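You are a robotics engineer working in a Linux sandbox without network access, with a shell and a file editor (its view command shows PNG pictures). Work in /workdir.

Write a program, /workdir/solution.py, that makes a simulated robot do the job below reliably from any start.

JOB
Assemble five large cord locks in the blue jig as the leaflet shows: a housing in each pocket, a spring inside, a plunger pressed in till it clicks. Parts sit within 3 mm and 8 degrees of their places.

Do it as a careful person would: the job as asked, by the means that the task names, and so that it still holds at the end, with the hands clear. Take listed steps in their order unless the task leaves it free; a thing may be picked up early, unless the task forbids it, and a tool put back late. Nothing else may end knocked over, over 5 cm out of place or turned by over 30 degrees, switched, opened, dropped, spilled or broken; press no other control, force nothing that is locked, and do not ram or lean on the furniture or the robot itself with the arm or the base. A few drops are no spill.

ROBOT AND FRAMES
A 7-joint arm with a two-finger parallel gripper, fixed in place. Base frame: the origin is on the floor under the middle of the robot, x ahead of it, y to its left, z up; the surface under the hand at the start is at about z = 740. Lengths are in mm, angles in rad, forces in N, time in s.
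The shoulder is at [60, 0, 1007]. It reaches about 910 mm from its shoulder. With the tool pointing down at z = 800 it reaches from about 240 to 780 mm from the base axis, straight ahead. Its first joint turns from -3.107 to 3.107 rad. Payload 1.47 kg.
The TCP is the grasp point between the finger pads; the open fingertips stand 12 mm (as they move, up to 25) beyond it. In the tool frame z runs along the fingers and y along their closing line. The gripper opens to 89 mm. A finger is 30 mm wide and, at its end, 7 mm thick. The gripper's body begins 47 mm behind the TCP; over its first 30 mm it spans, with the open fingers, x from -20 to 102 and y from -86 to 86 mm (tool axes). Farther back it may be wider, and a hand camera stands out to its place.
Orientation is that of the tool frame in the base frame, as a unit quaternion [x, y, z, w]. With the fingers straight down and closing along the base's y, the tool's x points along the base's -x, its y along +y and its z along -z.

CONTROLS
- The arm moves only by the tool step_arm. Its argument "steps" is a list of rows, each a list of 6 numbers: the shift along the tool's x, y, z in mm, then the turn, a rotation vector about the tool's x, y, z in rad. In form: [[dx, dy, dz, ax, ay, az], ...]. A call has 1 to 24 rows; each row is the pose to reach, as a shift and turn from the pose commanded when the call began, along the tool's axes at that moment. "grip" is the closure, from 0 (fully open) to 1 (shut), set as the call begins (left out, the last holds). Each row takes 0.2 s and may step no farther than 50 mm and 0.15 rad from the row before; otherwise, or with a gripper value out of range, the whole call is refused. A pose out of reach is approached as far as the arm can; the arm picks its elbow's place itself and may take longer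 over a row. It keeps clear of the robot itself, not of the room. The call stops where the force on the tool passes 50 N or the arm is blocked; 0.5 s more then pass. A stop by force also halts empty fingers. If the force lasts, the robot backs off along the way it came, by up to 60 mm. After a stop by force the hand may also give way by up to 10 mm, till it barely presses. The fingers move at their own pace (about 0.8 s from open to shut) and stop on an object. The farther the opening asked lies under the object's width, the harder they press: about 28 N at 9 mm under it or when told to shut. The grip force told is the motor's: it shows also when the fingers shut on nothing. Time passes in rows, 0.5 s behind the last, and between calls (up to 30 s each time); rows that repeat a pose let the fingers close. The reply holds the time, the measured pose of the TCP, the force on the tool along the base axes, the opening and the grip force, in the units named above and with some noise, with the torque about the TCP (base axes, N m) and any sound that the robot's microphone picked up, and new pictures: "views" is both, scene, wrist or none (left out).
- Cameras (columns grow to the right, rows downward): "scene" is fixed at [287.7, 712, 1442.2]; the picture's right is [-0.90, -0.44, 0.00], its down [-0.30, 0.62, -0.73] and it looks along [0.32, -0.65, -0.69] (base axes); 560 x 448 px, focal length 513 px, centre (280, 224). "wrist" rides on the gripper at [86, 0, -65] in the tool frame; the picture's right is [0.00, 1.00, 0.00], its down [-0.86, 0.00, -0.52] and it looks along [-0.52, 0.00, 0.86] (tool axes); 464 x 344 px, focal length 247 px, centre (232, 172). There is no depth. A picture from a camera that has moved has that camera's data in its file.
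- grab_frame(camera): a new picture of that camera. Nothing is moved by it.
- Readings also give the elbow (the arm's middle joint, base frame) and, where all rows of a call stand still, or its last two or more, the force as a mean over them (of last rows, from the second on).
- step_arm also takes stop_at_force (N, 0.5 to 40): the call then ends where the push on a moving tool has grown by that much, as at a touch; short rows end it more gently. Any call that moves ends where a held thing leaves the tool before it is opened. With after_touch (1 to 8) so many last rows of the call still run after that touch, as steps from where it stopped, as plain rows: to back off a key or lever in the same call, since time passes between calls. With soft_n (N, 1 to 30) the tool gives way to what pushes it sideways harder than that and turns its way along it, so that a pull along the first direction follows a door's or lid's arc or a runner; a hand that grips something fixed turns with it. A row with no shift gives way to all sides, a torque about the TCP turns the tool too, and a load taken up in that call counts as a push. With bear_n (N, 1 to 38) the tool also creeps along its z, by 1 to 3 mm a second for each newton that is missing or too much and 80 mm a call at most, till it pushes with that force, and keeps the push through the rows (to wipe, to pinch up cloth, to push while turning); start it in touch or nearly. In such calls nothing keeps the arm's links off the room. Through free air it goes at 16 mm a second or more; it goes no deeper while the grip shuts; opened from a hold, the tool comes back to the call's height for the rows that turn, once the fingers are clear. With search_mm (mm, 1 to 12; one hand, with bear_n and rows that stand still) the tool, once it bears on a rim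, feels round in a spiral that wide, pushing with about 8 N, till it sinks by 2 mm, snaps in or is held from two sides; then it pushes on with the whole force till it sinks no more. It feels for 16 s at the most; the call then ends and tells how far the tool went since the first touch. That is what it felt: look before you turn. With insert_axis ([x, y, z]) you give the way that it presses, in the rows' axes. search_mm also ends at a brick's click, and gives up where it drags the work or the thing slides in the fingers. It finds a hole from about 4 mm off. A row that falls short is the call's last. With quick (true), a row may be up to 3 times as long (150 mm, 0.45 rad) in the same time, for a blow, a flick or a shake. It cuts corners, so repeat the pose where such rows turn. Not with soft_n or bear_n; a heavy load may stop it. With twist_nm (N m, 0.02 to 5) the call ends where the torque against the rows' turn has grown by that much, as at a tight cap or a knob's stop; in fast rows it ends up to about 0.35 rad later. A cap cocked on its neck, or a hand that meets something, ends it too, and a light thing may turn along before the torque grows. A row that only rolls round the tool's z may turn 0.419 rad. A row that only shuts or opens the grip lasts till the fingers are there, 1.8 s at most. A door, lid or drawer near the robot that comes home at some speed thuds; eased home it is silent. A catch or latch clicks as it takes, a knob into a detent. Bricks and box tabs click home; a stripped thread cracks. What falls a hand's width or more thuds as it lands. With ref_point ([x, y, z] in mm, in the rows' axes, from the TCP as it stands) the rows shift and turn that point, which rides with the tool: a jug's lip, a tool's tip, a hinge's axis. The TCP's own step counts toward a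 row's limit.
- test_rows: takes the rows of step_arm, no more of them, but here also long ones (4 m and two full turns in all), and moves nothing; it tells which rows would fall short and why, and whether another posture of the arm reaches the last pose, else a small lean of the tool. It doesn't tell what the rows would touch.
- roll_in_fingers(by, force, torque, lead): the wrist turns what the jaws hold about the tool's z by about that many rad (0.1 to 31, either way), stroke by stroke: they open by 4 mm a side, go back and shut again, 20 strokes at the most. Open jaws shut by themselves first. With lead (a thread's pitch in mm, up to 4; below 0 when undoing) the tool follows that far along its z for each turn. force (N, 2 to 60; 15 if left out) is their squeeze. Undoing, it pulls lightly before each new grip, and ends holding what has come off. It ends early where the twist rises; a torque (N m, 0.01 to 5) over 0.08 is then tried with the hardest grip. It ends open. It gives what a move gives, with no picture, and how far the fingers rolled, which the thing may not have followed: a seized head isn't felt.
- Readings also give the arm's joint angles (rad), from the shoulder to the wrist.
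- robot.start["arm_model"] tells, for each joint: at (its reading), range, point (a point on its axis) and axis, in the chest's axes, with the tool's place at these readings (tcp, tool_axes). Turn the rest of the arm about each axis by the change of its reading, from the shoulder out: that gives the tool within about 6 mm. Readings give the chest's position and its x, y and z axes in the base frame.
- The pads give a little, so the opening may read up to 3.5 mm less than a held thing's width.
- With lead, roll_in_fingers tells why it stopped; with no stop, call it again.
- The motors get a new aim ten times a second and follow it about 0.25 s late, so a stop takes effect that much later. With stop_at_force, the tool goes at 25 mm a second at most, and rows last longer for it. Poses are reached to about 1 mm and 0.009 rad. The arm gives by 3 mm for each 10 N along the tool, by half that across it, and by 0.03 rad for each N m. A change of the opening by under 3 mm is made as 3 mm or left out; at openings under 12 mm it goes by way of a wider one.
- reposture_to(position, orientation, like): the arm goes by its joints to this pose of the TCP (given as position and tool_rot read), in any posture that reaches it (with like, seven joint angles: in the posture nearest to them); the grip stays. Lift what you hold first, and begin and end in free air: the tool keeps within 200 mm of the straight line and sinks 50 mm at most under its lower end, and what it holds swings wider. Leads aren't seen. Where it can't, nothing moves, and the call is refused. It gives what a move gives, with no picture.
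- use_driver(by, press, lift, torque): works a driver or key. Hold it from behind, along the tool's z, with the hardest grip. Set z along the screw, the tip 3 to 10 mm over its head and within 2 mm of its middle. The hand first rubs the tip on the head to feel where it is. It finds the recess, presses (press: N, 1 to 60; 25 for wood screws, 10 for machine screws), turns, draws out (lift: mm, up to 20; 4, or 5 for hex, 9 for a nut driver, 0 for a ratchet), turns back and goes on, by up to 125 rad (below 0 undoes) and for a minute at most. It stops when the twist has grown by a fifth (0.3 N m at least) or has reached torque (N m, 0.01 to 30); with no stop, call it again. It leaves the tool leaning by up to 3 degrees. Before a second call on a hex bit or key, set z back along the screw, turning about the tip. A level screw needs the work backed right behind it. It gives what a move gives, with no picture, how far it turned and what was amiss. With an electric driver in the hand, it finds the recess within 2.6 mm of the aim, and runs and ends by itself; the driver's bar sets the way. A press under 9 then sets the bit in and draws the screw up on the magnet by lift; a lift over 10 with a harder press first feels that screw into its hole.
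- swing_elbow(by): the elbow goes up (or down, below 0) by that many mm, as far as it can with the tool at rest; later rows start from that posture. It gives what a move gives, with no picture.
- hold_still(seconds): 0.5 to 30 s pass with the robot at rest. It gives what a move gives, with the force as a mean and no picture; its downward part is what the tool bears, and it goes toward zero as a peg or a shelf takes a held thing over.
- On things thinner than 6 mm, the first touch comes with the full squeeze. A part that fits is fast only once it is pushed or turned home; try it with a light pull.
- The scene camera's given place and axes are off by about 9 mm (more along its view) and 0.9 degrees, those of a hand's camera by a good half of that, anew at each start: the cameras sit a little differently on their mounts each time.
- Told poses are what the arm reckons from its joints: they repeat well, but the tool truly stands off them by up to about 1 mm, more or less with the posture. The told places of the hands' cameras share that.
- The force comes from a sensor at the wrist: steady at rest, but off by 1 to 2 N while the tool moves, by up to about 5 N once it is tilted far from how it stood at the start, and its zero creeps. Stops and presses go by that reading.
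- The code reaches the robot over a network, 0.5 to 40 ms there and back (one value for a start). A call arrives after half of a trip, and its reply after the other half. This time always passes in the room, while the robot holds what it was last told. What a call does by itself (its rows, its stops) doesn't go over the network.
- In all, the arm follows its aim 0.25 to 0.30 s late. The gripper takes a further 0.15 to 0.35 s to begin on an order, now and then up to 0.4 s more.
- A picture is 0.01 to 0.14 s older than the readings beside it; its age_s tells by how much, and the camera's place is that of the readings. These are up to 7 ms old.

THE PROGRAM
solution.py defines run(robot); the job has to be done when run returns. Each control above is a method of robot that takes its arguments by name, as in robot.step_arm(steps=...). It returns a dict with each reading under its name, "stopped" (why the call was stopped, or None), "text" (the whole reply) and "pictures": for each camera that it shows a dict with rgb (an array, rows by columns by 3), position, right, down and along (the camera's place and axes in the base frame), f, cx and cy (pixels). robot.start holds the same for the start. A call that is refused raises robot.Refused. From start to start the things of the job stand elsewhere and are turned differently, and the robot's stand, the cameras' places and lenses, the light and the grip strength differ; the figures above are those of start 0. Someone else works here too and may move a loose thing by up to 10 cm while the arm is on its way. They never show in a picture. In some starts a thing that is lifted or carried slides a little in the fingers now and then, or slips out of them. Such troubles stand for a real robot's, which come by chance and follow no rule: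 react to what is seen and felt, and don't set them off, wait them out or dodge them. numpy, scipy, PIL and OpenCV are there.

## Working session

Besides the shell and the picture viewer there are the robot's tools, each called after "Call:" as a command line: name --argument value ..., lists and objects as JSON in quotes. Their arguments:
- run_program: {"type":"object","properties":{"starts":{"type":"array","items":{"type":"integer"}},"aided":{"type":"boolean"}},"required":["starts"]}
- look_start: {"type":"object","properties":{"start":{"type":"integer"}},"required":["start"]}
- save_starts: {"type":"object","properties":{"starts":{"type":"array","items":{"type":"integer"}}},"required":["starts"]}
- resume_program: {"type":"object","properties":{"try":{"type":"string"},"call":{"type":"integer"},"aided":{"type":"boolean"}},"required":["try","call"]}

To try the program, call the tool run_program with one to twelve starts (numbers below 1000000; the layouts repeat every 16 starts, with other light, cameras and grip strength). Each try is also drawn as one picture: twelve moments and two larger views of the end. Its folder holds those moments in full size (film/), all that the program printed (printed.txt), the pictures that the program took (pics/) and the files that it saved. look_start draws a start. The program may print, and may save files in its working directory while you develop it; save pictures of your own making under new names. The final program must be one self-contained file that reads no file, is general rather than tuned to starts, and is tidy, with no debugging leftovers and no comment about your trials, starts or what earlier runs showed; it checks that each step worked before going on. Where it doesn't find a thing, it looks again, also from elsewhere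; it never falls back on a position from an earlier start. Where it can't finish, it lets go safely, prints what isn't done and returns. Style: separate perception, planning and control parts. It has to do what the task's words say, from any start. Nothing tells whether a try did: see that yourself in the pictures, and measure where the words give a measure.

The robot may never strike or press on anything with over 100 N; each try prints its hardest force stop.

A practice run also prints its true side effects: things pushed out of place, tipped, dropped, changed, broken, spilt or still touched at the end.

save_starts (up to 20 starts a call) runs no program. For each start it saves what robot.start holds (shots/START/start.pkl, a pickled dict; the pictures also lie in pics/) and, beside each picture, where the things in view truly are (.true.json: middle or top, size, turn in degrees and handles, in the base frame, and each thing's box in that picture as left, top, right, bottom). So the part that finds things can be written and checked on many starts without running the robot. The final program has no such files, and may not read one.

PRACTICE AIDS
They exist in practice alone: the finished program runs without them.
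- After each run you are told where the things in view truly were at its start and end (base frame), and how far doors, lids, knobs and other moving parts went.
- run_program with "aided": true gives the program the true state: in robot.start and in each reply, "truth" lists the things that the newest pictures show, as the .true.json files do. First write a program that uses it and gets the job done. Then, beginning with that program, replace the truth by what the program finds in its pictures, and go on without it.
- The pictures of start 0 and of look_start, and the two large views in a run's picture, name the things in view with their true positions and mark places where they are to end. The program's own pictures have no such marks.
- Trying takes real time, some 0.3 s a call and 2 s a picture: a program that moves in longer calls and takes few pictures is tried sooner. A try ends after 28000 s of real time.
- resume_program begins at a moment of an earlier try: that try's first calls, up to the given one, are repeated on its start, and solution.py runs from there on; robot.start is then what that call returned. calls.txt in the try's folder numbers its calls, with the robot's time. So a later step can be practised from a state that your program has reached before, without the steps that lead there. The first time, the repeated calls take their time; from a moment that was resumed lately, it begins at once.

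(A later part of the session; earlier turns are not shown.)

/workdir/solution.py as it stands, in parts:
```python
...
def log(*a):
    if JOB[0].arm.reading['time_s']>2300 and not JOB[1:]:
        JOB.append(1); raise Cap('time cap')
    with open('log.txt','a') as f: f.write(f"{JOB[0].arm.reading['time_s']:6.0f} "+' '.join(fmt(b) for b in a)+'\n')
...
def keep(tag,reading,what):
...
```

```bash
cd /workdir; cat final.sh; ./final.sh; cat src/00_head.py src/10_geometry.py src/20_views.py
```

```text
#!/bin/bash
# final.sh : the stripped, self-contained solution.py
cd /workdir
python3 - <<'P'
import glob,re,ast
parts=[open(f).read().strip('\n') for f in sorted(glob.glob('src/*.py'))]
lines=('\n\n\n'.join(parts)+'\n').split('\n')
out=[l for l in lines if not re.match(r'\s*(log|keep)\(',l) and 'part.detail' not in l]
s='\n'.join(out); ast.parse(s)
assert not re.search(r'\b(log|keep|describe)\(',s)
open('solution.py','w').write(s)
P
python3 lint.py solution.py
unused def run 2296
unused arg drag_part _pocket
unused arg sweep_part _pocket
undefined []
lines 2303 long []
"""Assemble five large cord locks in the blue jig (lengths in mm, angles in rad, forces in N).

Perception  finds the jig, calibrates the hand camera on it and on the fingers,
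            and fits models of the parts to the pictures.
Planning    picks grasps, places to regrasp and routes, over a height map of the bench.
Control     moves, grips, inserts and presses, and checks each step before the next.
"""

import collections
import contextlib
import itertools
import math
from functools import cached_property, lru_cache

import cv2
import numpy as np
from scipy.spatial.transform import Rotation
# ======================================================================
# Geometry
# ======================================================================

UP = np.array([0.0, 0.0, 1.0])


def rot(vector):
    """Rotation matrix of a rotation vector."""
    return cv2.Rodrigues(np.asarray(vector, float))[0]


def rotvec(matrix):
    return Rotation.from_matrix(matrix).as_rotvec()


def rot_x(angle):
    return rot([angle, 0, 0])


def rot_y(angle):
    return rot([0, angle, 0])


def rot_z(angle):
    return rot([0, 0, angle])


def unit(vector):
    return vector / np.linalg.norm(vector, axis=-1, keepdims=True)


def heading(vector):
    return math.atan2(vector[1], vector[0])


def wrap(angle, period=2 * math.pi):
    return (angle + period / 2) % period - period / 2


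def hand_axes(yaw, tilt=0.0):
    """Tool orientation with the camera's side toward `yaw`; with a positive
    tilt the fingers point that way too and the camera rides on top."""
    return rot_z(yaw) @ rot_y(-tilt) @ np.diag([1.0, -1.0, -1.0])


def box(xs, ys, zs):
    return np.array([[x, y, z] for x in xs for y in ys for z in zs], float)


class Pose:
    """A rigid placement; `a * b` chains two, `a(points)` moves points."""

    def __init__(self, p=(0, 0, 0), R=np.eye(3)):
        self.p, self.R = np.array(p, float), np.array(R, float)

    def __call__(self, points):
        return np.asarray(points) @ self.R.T + self.p

    def __mul__(self, other):
        return Pose(self(other.p), self.R @ other.R)

    def inverse(self):
        return Pose(-self.p @ self.R, self.R.T)

    def shifted(self, shift):
        return Pose(self.p + shift, self.R)

    def nudged(self, step):
        """Shifted by step[:3] and turned about its own origin by step[3:]."""
        return Pose(self.p + step[:3], rot(step[3:6]) @ self.R)

    def gap(self, other):
        """The step that `nudged` needs to get to the other pose."""
        return np.r_[other.p - self.p, rotvec(other.R @ self.R.T)]
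# ======================================================================
# Perception: pictures and outlines
# ======================================================================

def sample(image, uv, outside=0.0, border=cv2.BORDER_CONSTANT):
    """The image's values at points of any array shape."""
    flat = np.asarray(uv, np.float32).reshape(-1, 2)
    grid = np.zeros((-(-max(len(flat), 1) // 256) * 256, 2), np.float32)
    grid[:len(flat)] = flat
    values = cv2.remap(image, grid.reshape(-1, 256, 2), None, cv2.INTER_LINEAR,
                       borderMode=border, borderValue=outside)
    return values.ravel()[:len(flat)].reshape(np.shape(uv)[:-1])


def disc(size):
    return cv2.getStructuringElement(cv2.MORPH_ELLIPSE, (size, size))


def ramp(values, zero, one):
    return np.clip((values - zero) / (one - zero), 0, 1).astype(np.float32)


def paint_hull(image, uv, value):
    cv2.fillConvexPoly(image, cv2.convexHull(np.round(np.asarray(uv) * 16).astype(np.int32)), value, cv2.LINE_8, 4)


class Camera:
    """The hand camera's place on the tool: as told at first, then as calibrated."""

    def __init__(self, start):
        self.mount = tool_pose(start).inverse() * camera_pose(start["pictures"]["wrist"])


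def tool_pose(reading):
    return Pose(reading["position"], Rotation.from_quat(reading["tool_rot"]).as_matrix())


def camera_pose(picture):
    axes = np.c_[picture["right"], picture["down"], picture["along"]]
    return Pose(picture["position"], Rotation.from_matrix(axes).as_matrix())


class View:
    """A picture, the place it was taken from and the maps made from it.
    With a `camera` it is the hand camera's picture, else the scene camera's."""

    def __init__(self, reading, camera=None):
        picture = reading["pictures"]["wrist" if camera else "scene"]
        self.rgb, self.f, self.size = picture["rgb"], picture["f"], picture["rgb"].shape[1::-1]
        self.centre = np.array([picture["cx"], picture["cy"]]) - 0.5
        self.camera, self.told = camera, camera_pose(picture)
        self.tool, self.opening = tool_pose(reading), reading["opening"]

    @property
    def pose(self):
        return self.tool * self.camera.mount if self.camera else self.told

    def project(self, points, pose=None):
        pose = pose or self.pose
        local = (points - pose.p) @ pose.R
        return local[..., :2] / np.maximum(local[..., 2:], 5.0) * self.f + self.centre

    def on_plane(self, uv, z):
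        """The points at height z that these pixels show."""
        pose = self.pose
        rays = np.c_[(uv - self.centre) / self.f, np.ones(len(uv))] @ pose.R.T
        return pose.p + rays * ((z - pose.p[2]) / np.minimum(rays[:, 2], -1e-3))[:, None]

    def homography(self, origin, x_step, y_step):
        """From the cells of a flat grid to pixels."""
        pose = self.pose
        lens = np.array([[self.f, 0, self.centre[0]], [0, self.f, self.centre[1]], [0, 0, 1]])
        return lens @ pose.R.T @ np.c_[x_step, y_step, origin - pose.p]

    def scale(self, point):
        """Pixels to a mm at that point."""
        pose = self.pose
        return self.f / max((point - pose.p) @ pose.R[:, 2], 20.0)

    @cached_property
    def unmasked(self):
        """1 where the hand hides nothing."""
        mask = np.ones(self.rgb.shape[:2], np.uint8)
        if self.camera:
            for piece in finger_pieces(self.opening):
                paint_hull(mask, self.project(piece, self.camera.mount), 0)
        return cv2.erode(mask, disc(5)).astype(np.float32)

    @cached_property
    def table_colour(self):
        """The bare table's colour all over the picture, at a quarter of its size."""
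        small = cv2.resize(self.rgb.astype(np.float32) + 1, None, fx=0.25, fy=0.25, interpolation=cv2.INTER_AREA)
        value = small.max(axis=2)
        pale = (small.min(axis=2) > 0.62 * value) & (value > 0.7 * np.percentile(value, 70))
        typical = np.median(small[pale] if pale.any() else small.reshape(-1, 3), axis=0)
        share = small / typical
        bare = (np.ptp(share, axis=2) < 0.12) & (share.mean(axis=2) > 0.7) & (share.mean(axis=2) < 1.4)
        weight = cv2.GaussianBlur(bare.astype(np.float32), (0, 0), 7)[..., None]
        return (cv2.GaussianBlur(small * bare[..., None], (0, 0), 7) + 0.03 * typical) / (weight + 0.03)

    @property
    def colour(self):
        """The picture as shares of the table's colour nearby."""
        return (self.rgb.astype(np.float32) + 1) / cv2.resize(self.table_colour, self.size)

    @cached_property
    def value(self):
        return self.colour.max(axis=2)

    @property
    def blueness(self):
        red, _, blue = cv2.split(self.colour)
        return blue - red

    @property
    def redness(self):
        return -cv2.GaussianBlur(self.blueness, (0, 0), 0.8) / (cv2.GaussianBlur(self.value, (0, 0), 0.8) + 0.1)

    @property
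    def dark(self):
        """1 for black plastic, 0 for table, wood and jig."""
        redness = self.redness
        return ramp(self.value, 0.8, 0.56) * ramp(redness, 0.13, 0.05) * ramp(redness, -0.42, -0.26)

    @cached_property
    def lines(self):
        """How densely fine lines, light or dark, cover the picture."""
        grey = cv2.GaussianBlur(self.colour.mean(axis=2), (0, 0), 0.5)
        smooth = cv2.medianBlur(grey, 5)
        fine = np.abs(grey - smooth)
        grain = 2.5 * np.median(fine)
        density = cv2.GaussianBlur(ramp(fine, grain, grain + 0.04), (0, 0), 1.2)
        return np.minimum(density * ramp(smooth, 0.33, 0.48), 0.8)

    @property
    def wire(self):
        """1 for the coils of a spring."""
        return ramp(self.lines, 0.3, 0.6)

    @cached_property
    def lightness(self):
        """Rises from black plastic to anything else, dark wood too."""
        return self.value + np.abs(self.blueness)

    @property
    def stuff(self):
        """1 where something other than the table shows, be it lit or shaded."""
        colour = cv2.GaussianBlur(self.colour, (0, 0), 1.0)
        odd = (colour.max(axis=2) < 0.45) | (np.ptp(colour, axis=2) > 0.24 * colour.max(axis=2)) | (self.wire > 0.6)
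        return cv2.morphologyEx(odd.astype(np.float32), cv2.MORPH_CLOSE, disc(19))

    @cached_property
    def blue(self):
        r, g, b = cv2.split(cv2.GaussianBlur(self.colour, (0, 0), 0.7))
        return ((b - r > 0.35 * b) & (b - r > 0.12) & (b > g)).astype(np.uint8)


def outline(pieces, spacing):
    """Points on the joint outline of projected convex pieces. Each lies between
    vertices i and j (counted through all pieces), the share w along; returns
    i, j, w and the outward normals."""
    hulls = []
    for uv in pieces:
        order = cv2.convexHull(uv.astype(np.float32), returnPoints=False)[:, 0]
        sides = np.roll(uv[order], -1, axis=0) - uv[order]
        lengths = np.linalg.norm(sides, axis=1) + 1e-9
        hulls.append((order, lengths, np.c_[sides[:, 1], -sides[:, 0]] / lengths[:, None]))
    found, first = [], 0
    for uv, (order, lengths, normals) in zip(pieces, hulls):
        ends = np.cumsum(lengths)
        along = np.arange(spacing / 2, ends[-1], spacing)
        side = np.searchsorted(ends, along)
        i, j, w = order[side], np.roll(order, -1)[side], (1 - (ends[side] - along) / lengths[side])[:, None]
        probes = uv[i] * (1 - w) + uv[j] * w + 0.7 * normals[side]
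        free = np.ones(len(side), bool)
        for other, (other_order, _, other_normals) in zip(pieces, hulls):
            if other is not uv:
                free &= (probes @ other_normals.T - (other[other_order] * other_normals).sum(axis=1)).max(axis=1) > 0
        found.append((i[free] + first, j[free] + first, w[free], normals[side][free]))
        first += len(uv)
    return [np.concatenate(column) for column in zip(*found)]


def outline_points(view, pieces, spacing, pose=None):
    """The points of the pieces that make their outline, and its normals."""
    i, j, w, normals = outline([view.project(piece, pose) for piece in pieces], spacing)
    vertices = np.vstack(pieces)
    return vertices[i] * (1 - w) + vertices[j] * w, normals


def find_edges(image, uv, normals, reach):
    """Where the image rises most along each normal, within `reach` pixels, and how steeply."""
    steps = np.arange(-reach - 1, reach + 1.01, 0.5)
    across = normals[:, ::-1] * (-1, 1)
    lines = uv[:, None] + normals[:, None] * steps[:, None]
    profile = sum(sample(image, lines + k * across[:, None], np.nan) for k in (-1, 0, 1)) / 3
    slope, steps = np.nan_to_num(profile[:, 2:] - profile[:, :-2]), steps[2:-2]
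    before, middle, after = slope[:, :-2], slope[:, 1:-1], slope[:, 2:]
    merit = np.where((middle >= after) & (middle > before), middle * np.exp(-0.6 * (steps / reach) ** 2), 0)
    best = merit.argmax(axis=1)
    a, b, c = (values[np.arange(len(uv)), best] for values in (before, middle, after))
    offset = steps[best] + np.clip(0.25 * (a - c) / np.minimum(a - 2 * b + c, -1e-6), -0.25, 0.25)
    return uv + normals * offset[:, None], np.where(merit.max(axis=1, initial=0) > 0, b, 0)


class EdgeMatch:
    """Points of a model, each with the edge that was found near it in a view."""

    def __init__(self, view, points, uv, normals, image, reach, least):
        found, strength = find_edges(image, uv, normals, reach)
        good = strength > least
        self.view, self.points, self.normals, self.found = view, points[good], normals[good], found[good]
        self.asked = len(points)

    def errors(self, pose, camera=None):
        return ((self.view.project(pose(self.points), camera) - self.found) * self.normals).sum(axis=1)


def solve(errors, start, spread, stiffness=1e-3):
    """Robust least squares by a few Gauss-Newton steps. Errors well over `spread`
    count little; each unknown times its `stiffness` counts as one more error."""
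    x = np.array(start, float)
    pull = np.diag(np.broadcast_to(stiffness, x.shape) ** 2.0)
    for _ in range(4):
        now = errors(x)
        slopes = np.array([(errors(x + 1e-4 * step) - now) / 1e-4 for step in np.eye(len(x))]).T
        weight = 1 / (1 + (now / spread) ** 2)
        x -= np.linalg.solve(slopes.T * weight @ slopes + pull, slopes.T @ (weight * now) + pull @ x)
    return x
```

```bash
cd /workdir && cat src/22_jig.py; sed -n 108,200p src/24_bench.py; cat src/40_arm.py src/45_pilot.py
```

```text
# ======================================================================
# Perception: the jig, and the camera's mounting
# ======================================================================

JIG_CORNERS = box(*[(-s / 2, s / 2) for s in JIG_SIZE[:2]], (0, JIG_SIZE[2]))
SMALL_TURNS = np.array([1, 1, 1, 0.01, 0.01, 0.01])   # fits count turns in hundredths of a rad


def spot_jig(view, shoulder):
    """The jig's frame, roughly, from one picture, or None. The frame stands on
    the table, with x along the jig and y away from the robot."""
    count, labels = cv2.connectedComponents(cv2.morphologyEx(view.blue, cv2.MORPH_CLOSE, disc(5)))
    best = None
    for label in range(1, count):
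        uv = np.argwhere(labels == label)[:, ::-1]
        if len(uv) < 150 or np.any(uv == 0) or np.any(uv == np.array(view.size) - 1):
            continue
        points = view.on_plane(uv, TABLE_Z + 0.7 * JIG_SIZE[2])[:, :2]
        middle, sides, angle = cv2.minAreaRect(points.astype(np.float32))
        if 195 < max(sides) < 300 and 30 < min(sides) < 95 and np.linalg.norm(middle - shoulder[:2]) < 950:
            if best is None or len(uv) > best[0]:
                best = len(uv), middle, math.radians(angle + (90 if sides[0] < sides[1] else 0))
    if best is None:
        return None
    frame = Pose([*best[1], TABLE_Z], rot_z(best[2]))
    return frame if frame.R[:, 1] @ (frame.p - shoulder) > 0 else frame * Pose(R=rot_z(math.pi))


def jig_edges(view, jig, reach, pockets):
    """Matches for the jig's outline, and for the far rims of the pockets."""
    points, normals = outline_points(view, [jig(JIG_CORNERS)], 5)
    uv = view.project(points)
    shown = (sample(view.unmasked, uv) > 0.99) & (sample(view.value, uv + 3 * normals) > 0.55)
    matches = [EdgeMatch(view, jig.inverse()(points[shown]), uv[shown], normals[shown], -view.blueness, reach, 0.06)]
    if pockets:
        eye, points, inward = jig.inverse()(view.pose.p), [], []
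        for x in POCKET_XS:
            for axis, side in itertools.product((0, 1), (-1, 1)):
                normal, along = -side * np.eye(3)[axis], np.eye(3)[1 - axis] * POCKET_SIZE[1 - axis]
                rim = np.array([x, 0, JIG_SIZE[2] - POCKET_CHAMFER]) - normal * POCKET_SIZE[axis] / 2
                if unit(eye - rim) @ normal > 0.15:
                    points += [(rim + t * along, rim + (t + 0.01) * along) for t in np.linspace(-0.35, 0.35, 5)]
                    inward += [rim + normal] * 5
        if points:
            points = np.array(points)
            uv, ahead = view.project(jig(points[:, 0])), view.project(jig(points[:, 1]))
            normals = unit(ahead - uv)[:, ::-1] * (-1, 1)
            normals *= np.sign(((view.project(jig(np.array(inward))) - uv) * normals).sum(axis=1))[:, None]
            shown = sample(view.unmasked, uv) > 0.99
            matches.append(EdgeMatch(view, points[shown, 0], uv[shown], normals[shown], -view.value, reach, 0.05))
    return matches


def finger_edges(view, reach):
    """Matches for the outline of the fingers' ends."""
    mount, ends = view.camera.mount, finger_pieces(view.opening)
    points, normals = outline_points(view, ends[:3] + ends[4:7], 2, mount)
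    uv = view.project(points, mount)
    shown = (points[:, 2] > finger_reach(view.opening) - 25) & (sample(view.value, uv + 5 * normals) > 0.6)
    return EdgeMatch(view, points[shown], uv[shown], normals[shown], view.value, reach, 0.1)


def moved_level(pose, step):
    """The pose shifted by step[:3] and turned about the vertical by step[3] hundredths of a rad."""
    return pose.nudged(np.r_[step[:3], 0, 0, step[3] / 100])


def fit_blue(views, jig, camera):
    """A first fit of jig and camera to the extent of the blue blob in each view."""
    ways = np.array([[math.cos(a), math.sin(a)] for a in np.arange(16) * math.pi / 8])
    extents = []
    for view in views:
        count, labels = cv2.connectedComponents(cv2.morphologyEx(view.blue, cv2.MORPH_CLOSE, disc(7)))
        guess = np.zeros(labels.shape, np.uint8)
        paint_hull(guess, view.project(jig(JIG_CORNERS)), 1)
        overlap = np.bincount(labels[guess > 0], minlength=count)[1:]
        if overlap.size and overlap.max() > 0.1 * guess.sum():
            uv = np.argwhere(labels == 1 + overlap.argmax())[:, ::-1]
            tips = uv[(uv @ ways.T).argmax(axis=0)]
            whole = np.all((tips > 4) & (tips < np.array(view.size) - 5), axis=1)
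            extents.append((view, ways[whole], (tips * ways).sum(axis=1)[whole]))

    def errors(x):
        corners, mount = moved_level(jig, x[6:])(JIG_CORNERS), camera.mount.nudged(x[:6] * SMALL_TURNS)
        return np.concatenate([(view.project(corners, view.tool * mount) @ way.T).max(axis=0) - extent
                               for view, way, extent in extents])

    x = np.zeros(10)
    for spread in (30, 8, 2):
        x = solve(errors, x, spread, [0.4, 0.4, 0.4, 3, 3, 3, 0.01, 0.01, 0.7, 0.01])
    camera.mount = camera.mount.nudged(x[:6] * SMALL_TURNS)
    return moved_level(jig, x[6:])


def calibrate(views, jig, camera):
    """Fits the camera's mounting and the jig's frame to views of the empty jig
    from several sides. Returns the frame and the share of edges that agree."""
    jig = fit_blue(views, jig, camera)
    for reach, with_fingers in ((5, False), (3, False), (6, True), (3, True), (2, True)):
        for view in views:
            view.__dict__.pop("unmasked", None)
        fixed = [match for view in views for match in jig_edges(view, jig, reach, pockets=reach < 5)]
        carried = [finger_edges(view, reach) for view in views if with_fingers]

        def errors(x):
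            frame, mount = moved_level(jig, x[6:]), camera.mount.nudged(x[:6] * SMALL_TURNS)
            return np.concatenate([match.errors(frame, match.view.tool * mount) for match in fixed]
                                  + [match.errors(Pose(), mount) for match in carried])

        x = solve(errors, np.zeros(10), reach / 4)
        agreeing = np.sum(np.abs(errors(x)) < 1) / max(1, sum(match.asked for match in fixed + carried))
        jig, camera.mount = moved_level(jig, x[6:]), camera.mount.nudged(x[:6] * SMALL_TURNS)
    return jig, agreeing
        wood[cv2.morphologyEx(solid, cv2.MORPH_OPEN, stick) > 0] += 2
    count, labels = cv2.connectedComponents((wood > 2).astype(np.uint8))
    bars = []
    for label in range(1, count):
        middle, sides, angle = cv2.minAreaRect(np.argwhere(labels == label)[:, ::-1].astype(np.float32))
        if 200 < max(sides) < 260 and 18 < min(sides) < 42:
            angle = math.radians(angle + (90 if sides[0] < sides[1] else 0))
            bars.append(fit_bar(ground.frame * Pose([*(middle + ground.CORNER), 0], rot_z(angle)), views))
    for bar in bars:
        ground.add(ground.into(bar(BAR_CORNERS)), BAR_SIZE[2])
    return bars


def fit_bar(bar, views):
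    for reach in (6, 3):
        matches = []
        for view in views:
            points, normals = outline_points(view, [bar(BAR_CORNERS)], 6)
            shown = sample(view.unmasked, view.project(points)) > 0.99
            matches.append(EdgeMatch(view, bar.inverse()(points[shown]), view.project(points[shown]), normals[shown],
                                     -view.redness, reach, 0.04))
        step = solve(lambda x: np.concatenate([m.errors(moved_level(bar, x)) for m in matches]),
                     np.zeros(4), reach / 3, [0.1, 0.1, 100, 0.1])
        bar = moved_level(bar, step)
    return bar


def leaflet_foot(frame, views):
    """The line (y at x = 0, slope) where the leaflet meets the table: the
    strongest long step from shade to paper behind the work."""
    relief = Relief(frame)
    value, count = relief.mosaic(views, (v.colour[..., 2] for v in views), [v.unmasked for v in views], 0)
    seen = cv2.erode((count > 0.9).astype(np.float32), disc(7))
    rise = np.clip(cv2.Sobel(value, -1, 0, 1) * seen, 0, 0.5)
    offsets, slopes, xs = np.arange(170.0, 260), np.arange(-0.15, 0.151, 0.005), np.arange(-170.0, 171, 4)
    ys = offsets[:, None, None] + slopes[:, None] * xs
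    strength = np.percentile(sample(rise, np.stack(np.broadcast_arrays(xs, ys), axis=-1) - relief.CORNER), 30, axis=2)
    i, j = np.unravel_index(strength.argmax(), strength.shape)
    return (offsets[i], slopes[j]) if strength.max() > 0.1 else (185.0, 0.0)


def leaflet_wall(foot=185.0, slope=0.0):
    """The leaflets lean back behind the work; the hand keeps out of there."""
    y, x = np.indices(Relief.SHAPE, np.float32)
    behind = y + Relief.CORNER[1] - foot - slope * np.clip(x + Relief.CORNER[0], -230, 230)
    return np.clip(behind / 0.36, 0, 280).astype(np.float32)


def blind_heights():
    """What to allow for where the bench hasn't been seen."""
    beside_work = np.abs(np.arange(Relief.SHAPE[1]) + Relief.CORNER[0]) > 330
    return np.where(beside_work, TALL_THINGS, LOW_THINGS).astype(np.float32)


def blind_relief(frame):
    return Relief(frame, np.maximum(blind_heights(), leaflet_wall()))


def other_things(ground, views, parts, foot, slope):
    """The relief of everything but the parts. Whatever else shows on the bench
    is given a generous height, and so is what wasn't seen."""
    images = []
    for view in views:
        known = (ground.seen_from(view) > 0).astype(np.uint8) | cover(view, parts)
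        pixels = np.indices(known.shape)[::-1].reshape(2, -1).T
        x, y, _ = ground.into(view.on_plane(pixels, ground.frame.p[2])).T.reshape(3, *known.shape)
        paper = (np.abs(x) < 230) & (y > foot + slope * x - 3)
        images.append(view.stuff * (1 - cv2.dilate(known | paper, disc(7))))
    solid = np.zeros(Relief.SHAPE, np.uint8)
    for height in (12, 25):
        share, count = ground.mosaic(views, images, [view.unmasked for view in views], height)
        solid |= share > 0.7
    solid = cv2.morphologyEx(cv2.morphologyEx(solid, cv2.MORPH_CLOSE, disc(21)), cv2.MORPH_OPEN, disc(11))
    unknown = (count < 0.5) | (np.abs(np.arange(Relief.SHAPE[1]) + Relief.CORNER[0]) > 385)
    layers = [ground.heights, cv2.dilate(solid, disc(7)) * np.float32(LOW_THINGS), unknown * blind_heights(),
              leaflet_wall(foot, slope)]
    return Relief(ground.frame, np.maximum.reduce(layers))


def cover(view, parts):
    """1 where the parts lie in the picture."""
    mask = np.zeros(view.rgb.shape[:2], np.uint8)
    for part in parts:
        uv = view.project(part.vertices)
        if np.abs(uv - view.centre).max() < 2000:
            paint_hull(mask, uv, 1)
    return mask
# ======================================================================
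# Control: the arm
# ======================================================================

class Trouble(Exception):
    """A step didn't work."""


class Blocked(Trouble):
    """A grasp didn't work, and isn't to be tried the same way again."""


class Missing(Trouble):
    """A part isn't where it was thought to be."""

    def __init__(self, place):
        super().__init__("it is gone from its place")
        self.place = place


class Arm:
    """Straight moves, touches and grips; it keeps count of the commanded pose,
    from which the robot measures its rows."""

    def __init__(self, robot):
        self.robot = robot
        self.reading = robot.start
        self.aim = self.pose
        self.held = None             # the width of what the fingers hold

    @property
    def pose(self):
        return tool_pose(self.reading)

    @property
    def joints(self):
        return np.array(self.reading["joint angles"])

    @property
    def opening(self):
        return self.reading["opening"]

    @property
    def force(self):
        return np.array(self.reading["force"])

    @property
    def sounds(self):
        return str(self.reading.get("heard", ""))

    def check_hold(self):
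        if self.held and (self.opening < 4 or "left the tool" in str(self.reading["stopped"])):
            self.held = None
            raise Trouble("it slipped out of the fingers")

    def rows(self, poses):
        steps = [self.aim.gap(pose) for pose in poses]
        return [[float(v) for v in np.r_[s[:3] @ self.aim.R, s[3:] @ self.aim.R]] for s in steps]

    def run_rows(self, poses, **options):
        """Go through the poses; True if nothing stopped the tool on the way."""
        for batch in np.array_split(np.arange(len(poses)), math.ceil(len(poses) / 24)):
            start, part = self.aim, [poses[k] for k in batch]
            self.reading = self.robot.step_arm(steps=self.rows(part), **options)
            self.aim = part[-1]
            miss = self.pose.gap(self.aim)
            if self.reading["stopped"] or np.linalg.norm(miss[:3]) > 12 or np.linalg.norm(miss[3:]) > 0.08:
                self.aim = self.pose
                way = part[-1].p - start.p
                if "row's line" in self.reading["text"] and np.linalg.norm(way) > 1:
                    way = unit(way)
                    self.aim = Pose(start.p + way * (way @ (self.pose.p - start.p)), start.R)
                log("stop", self.reading["stopped"], miss) if "as was asked" not in str(self.reading["stopped"]) else None
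                self.check_hold()
                return False
            self.check_hold()
        return True

    def line(self, goal, mm=40.0, **options):
        return self.run_rows(between(self.aim, goal, mm, 0.13), **options)

    def settle(self, tolerance=0.5):
        """Take out what the readings still show between the tool and its aim."""
        goal = self.aim
        for _ in range(4):
            miss = self.pose.gap(goal)
            if np.linalg.norm(miss[:2]) < tolerance and abs(miss[2]) < 1.5 * tolerance \
                    and np.linalg.norm(miss[3:]) < 0.008:
                break
            self.run_rows([goal.nudged(0.7 * miss)] * 2)
            self.aim = goal

    def feel(self, shift, force, mm=1.0):
        """Move by `shift` till the push has grown by `force`; True at a touch."""
        return not self.line(self.aim.shifted(shift), mm=mm, stop_at_force=force)

    def swing(self, goal, joints, trace=()):
        """Go by the joints or, if the robot won't, through the poses that this would `trace`;
        True if the tool got there."""
        quaternion = Rotation.from_matrix(goal.R).as_quat()
        try:
            self.reading = self.robot.reposture_to(
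                position=goal.p.tolist(), orientation=quaternion.tolist(), like=joints.tolist())
        except self.robot.Refused:
            log("refused", self.joints, joints)
            stops = [self.aim, *trace[1:-1], goal]
            poses = [pose for a, b in zip(stops, stops[1:]) for pose in between(a, b, 30, 0.12)]
            return bool(trace) and self.run_rows(poses)
        arrived = not self.reading["stopped"] and np.linalg.norm(self.pose.p - goal.p) < 8
        self.aim = goal if arrived else self.pose
        self.check_hold()
        return arrived

    def shove(self, shift, rows=2):
        """Shift the aim against something that holds the tool back."""
        poses = [self.aim.shifted(shift * (k + 1) / rows) for k in range(rows)]
        self.reading = self.robot.step_arm(steps=self.rows(poses))
        self.aim = self.pose if self.reading["stopped"] else poses[-1]

    def open_to(self, width):
        self.held = None
        self.reading = self.robot.step_arm(steps=[[0] * 6], grip=float(np.clip(1 - width / FULL_OPENING, 0, 1)))

    def grip(self):
        """Shut the fingers; returns the width that they stop at."""
        self.open_to(0)
        self.held = self.opening if self.opening > 4 else None
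        return self.opening

    def mean_force(self):
        self.reading = self.robot.hold_still(seconds=0.5)
        self.check_hold()
        return np.array(self.reading.get("mean force", self.force))


def between(start, goal, mm, rad):
    """Evenly spaced poses on the straight way from start (left out) to goal."""
    step = start.gap(goal)
    count = max(1, math.ceil(np.linalg.norm(step[:3]) / mm), math.ceil(np.linalg.norm(step[3:]) / rad))
    return [start.nudged(step * k / count) for k in range(1, count + 1)]
# ======================================================================
# Control: going places and taking pictures
# ======================================================================

class Pilot:
    """Takes the hand to poses and viewpoints, over what is known of the bench."""

    def __init__(self, robot):
        self.robot, self.arm = robot, Arm(robot)
        self.kinematics = Kinematics(robot.start)
        self.router = Router(self.kinematics)
        self.camera = Camera(robot.start)

    def travel(self, goal, relief, cargo=None, then=None):
        """Go to the goal, in a posture that can go on to `then`; True if it got
        there. `cargo` has the points of a held thing in the tool frame."""
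        arm = self.arm
        load = hand_points(arm.opening, 6)
        load = load if cargo is None else np.vstack([load, cargo])
        drawn_back = False
        for lowest in (0, 0, 140, 240):
            legs = next(self.router.routes(arm.joints, arm.aim, goal, relief, load, then, lowest), None)
            if legs is None:
                log("no route", arm.joints, arm.aim.p, goal.p)
                if drawn_back:
                    return False
                self.draw_back()
                drawn_back = True
                continue
            if all(self.fly(pose, joints) for pose, joints in legs) and np.linalg.norm(arm.pose.p - goal.p) < 3 \
                    and (then is None or self.kinematics.follow(arm.joints, goal, then)):
                return True
            log("again", arm.joints, arm.pose.p - goal.p)
        return False

    def draw_back(self):
        """Up and toward the middle of the arm's reach, from where more ways are open."""
        arm, out = self.arm, (self.arm.aim.p - self.kinematics.shoulder) * (1, 1, 0)
        arm.line(arm.aim.shifted(UP * np.clip(TABLE_Z + 250 - arm.aim.p[2], 0, 50)))
        arm.line(arm.aim.shifted(unit(out) * np.clip(EASY_REACH - np.linalg.norm(out), -35, 35)))

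    def fly(self, pose, joints):
        if joints is not None:
            return self.arm.swing(pose, joints, self.kinematics.trace(self.arm.joints, joints))
        return np.abs(self.arm.aim.gap(pose) * Kinematics.LEVER).max() < 0.05 or self.arm.line(pose)

    def picture(self):
        self.arm.run_rows([self.arm.aim], views="wrist")
        return View(self.arm.reading, self.camera)

    def look(self, target, eye, relief, **wishes):
        """A view of the target from about `eye`, or None."""
        pose = self.router.viewpoint(target, eye, relief, self.camera.mount, hand_points(self.arm.opening, 8), **wishes)
        return self.picture() if pose is not None and self.travel(pose, relief) else None
```

```bash
cd /workdir && cp solution.py v/final_029.py && grep -c "log(\|keep(\|pickle\|open(" solution.py; md5sum solution.py
```

```text
0
1f03d2463ea07b8a61e33c1f0e4f45fe  solution.py
```

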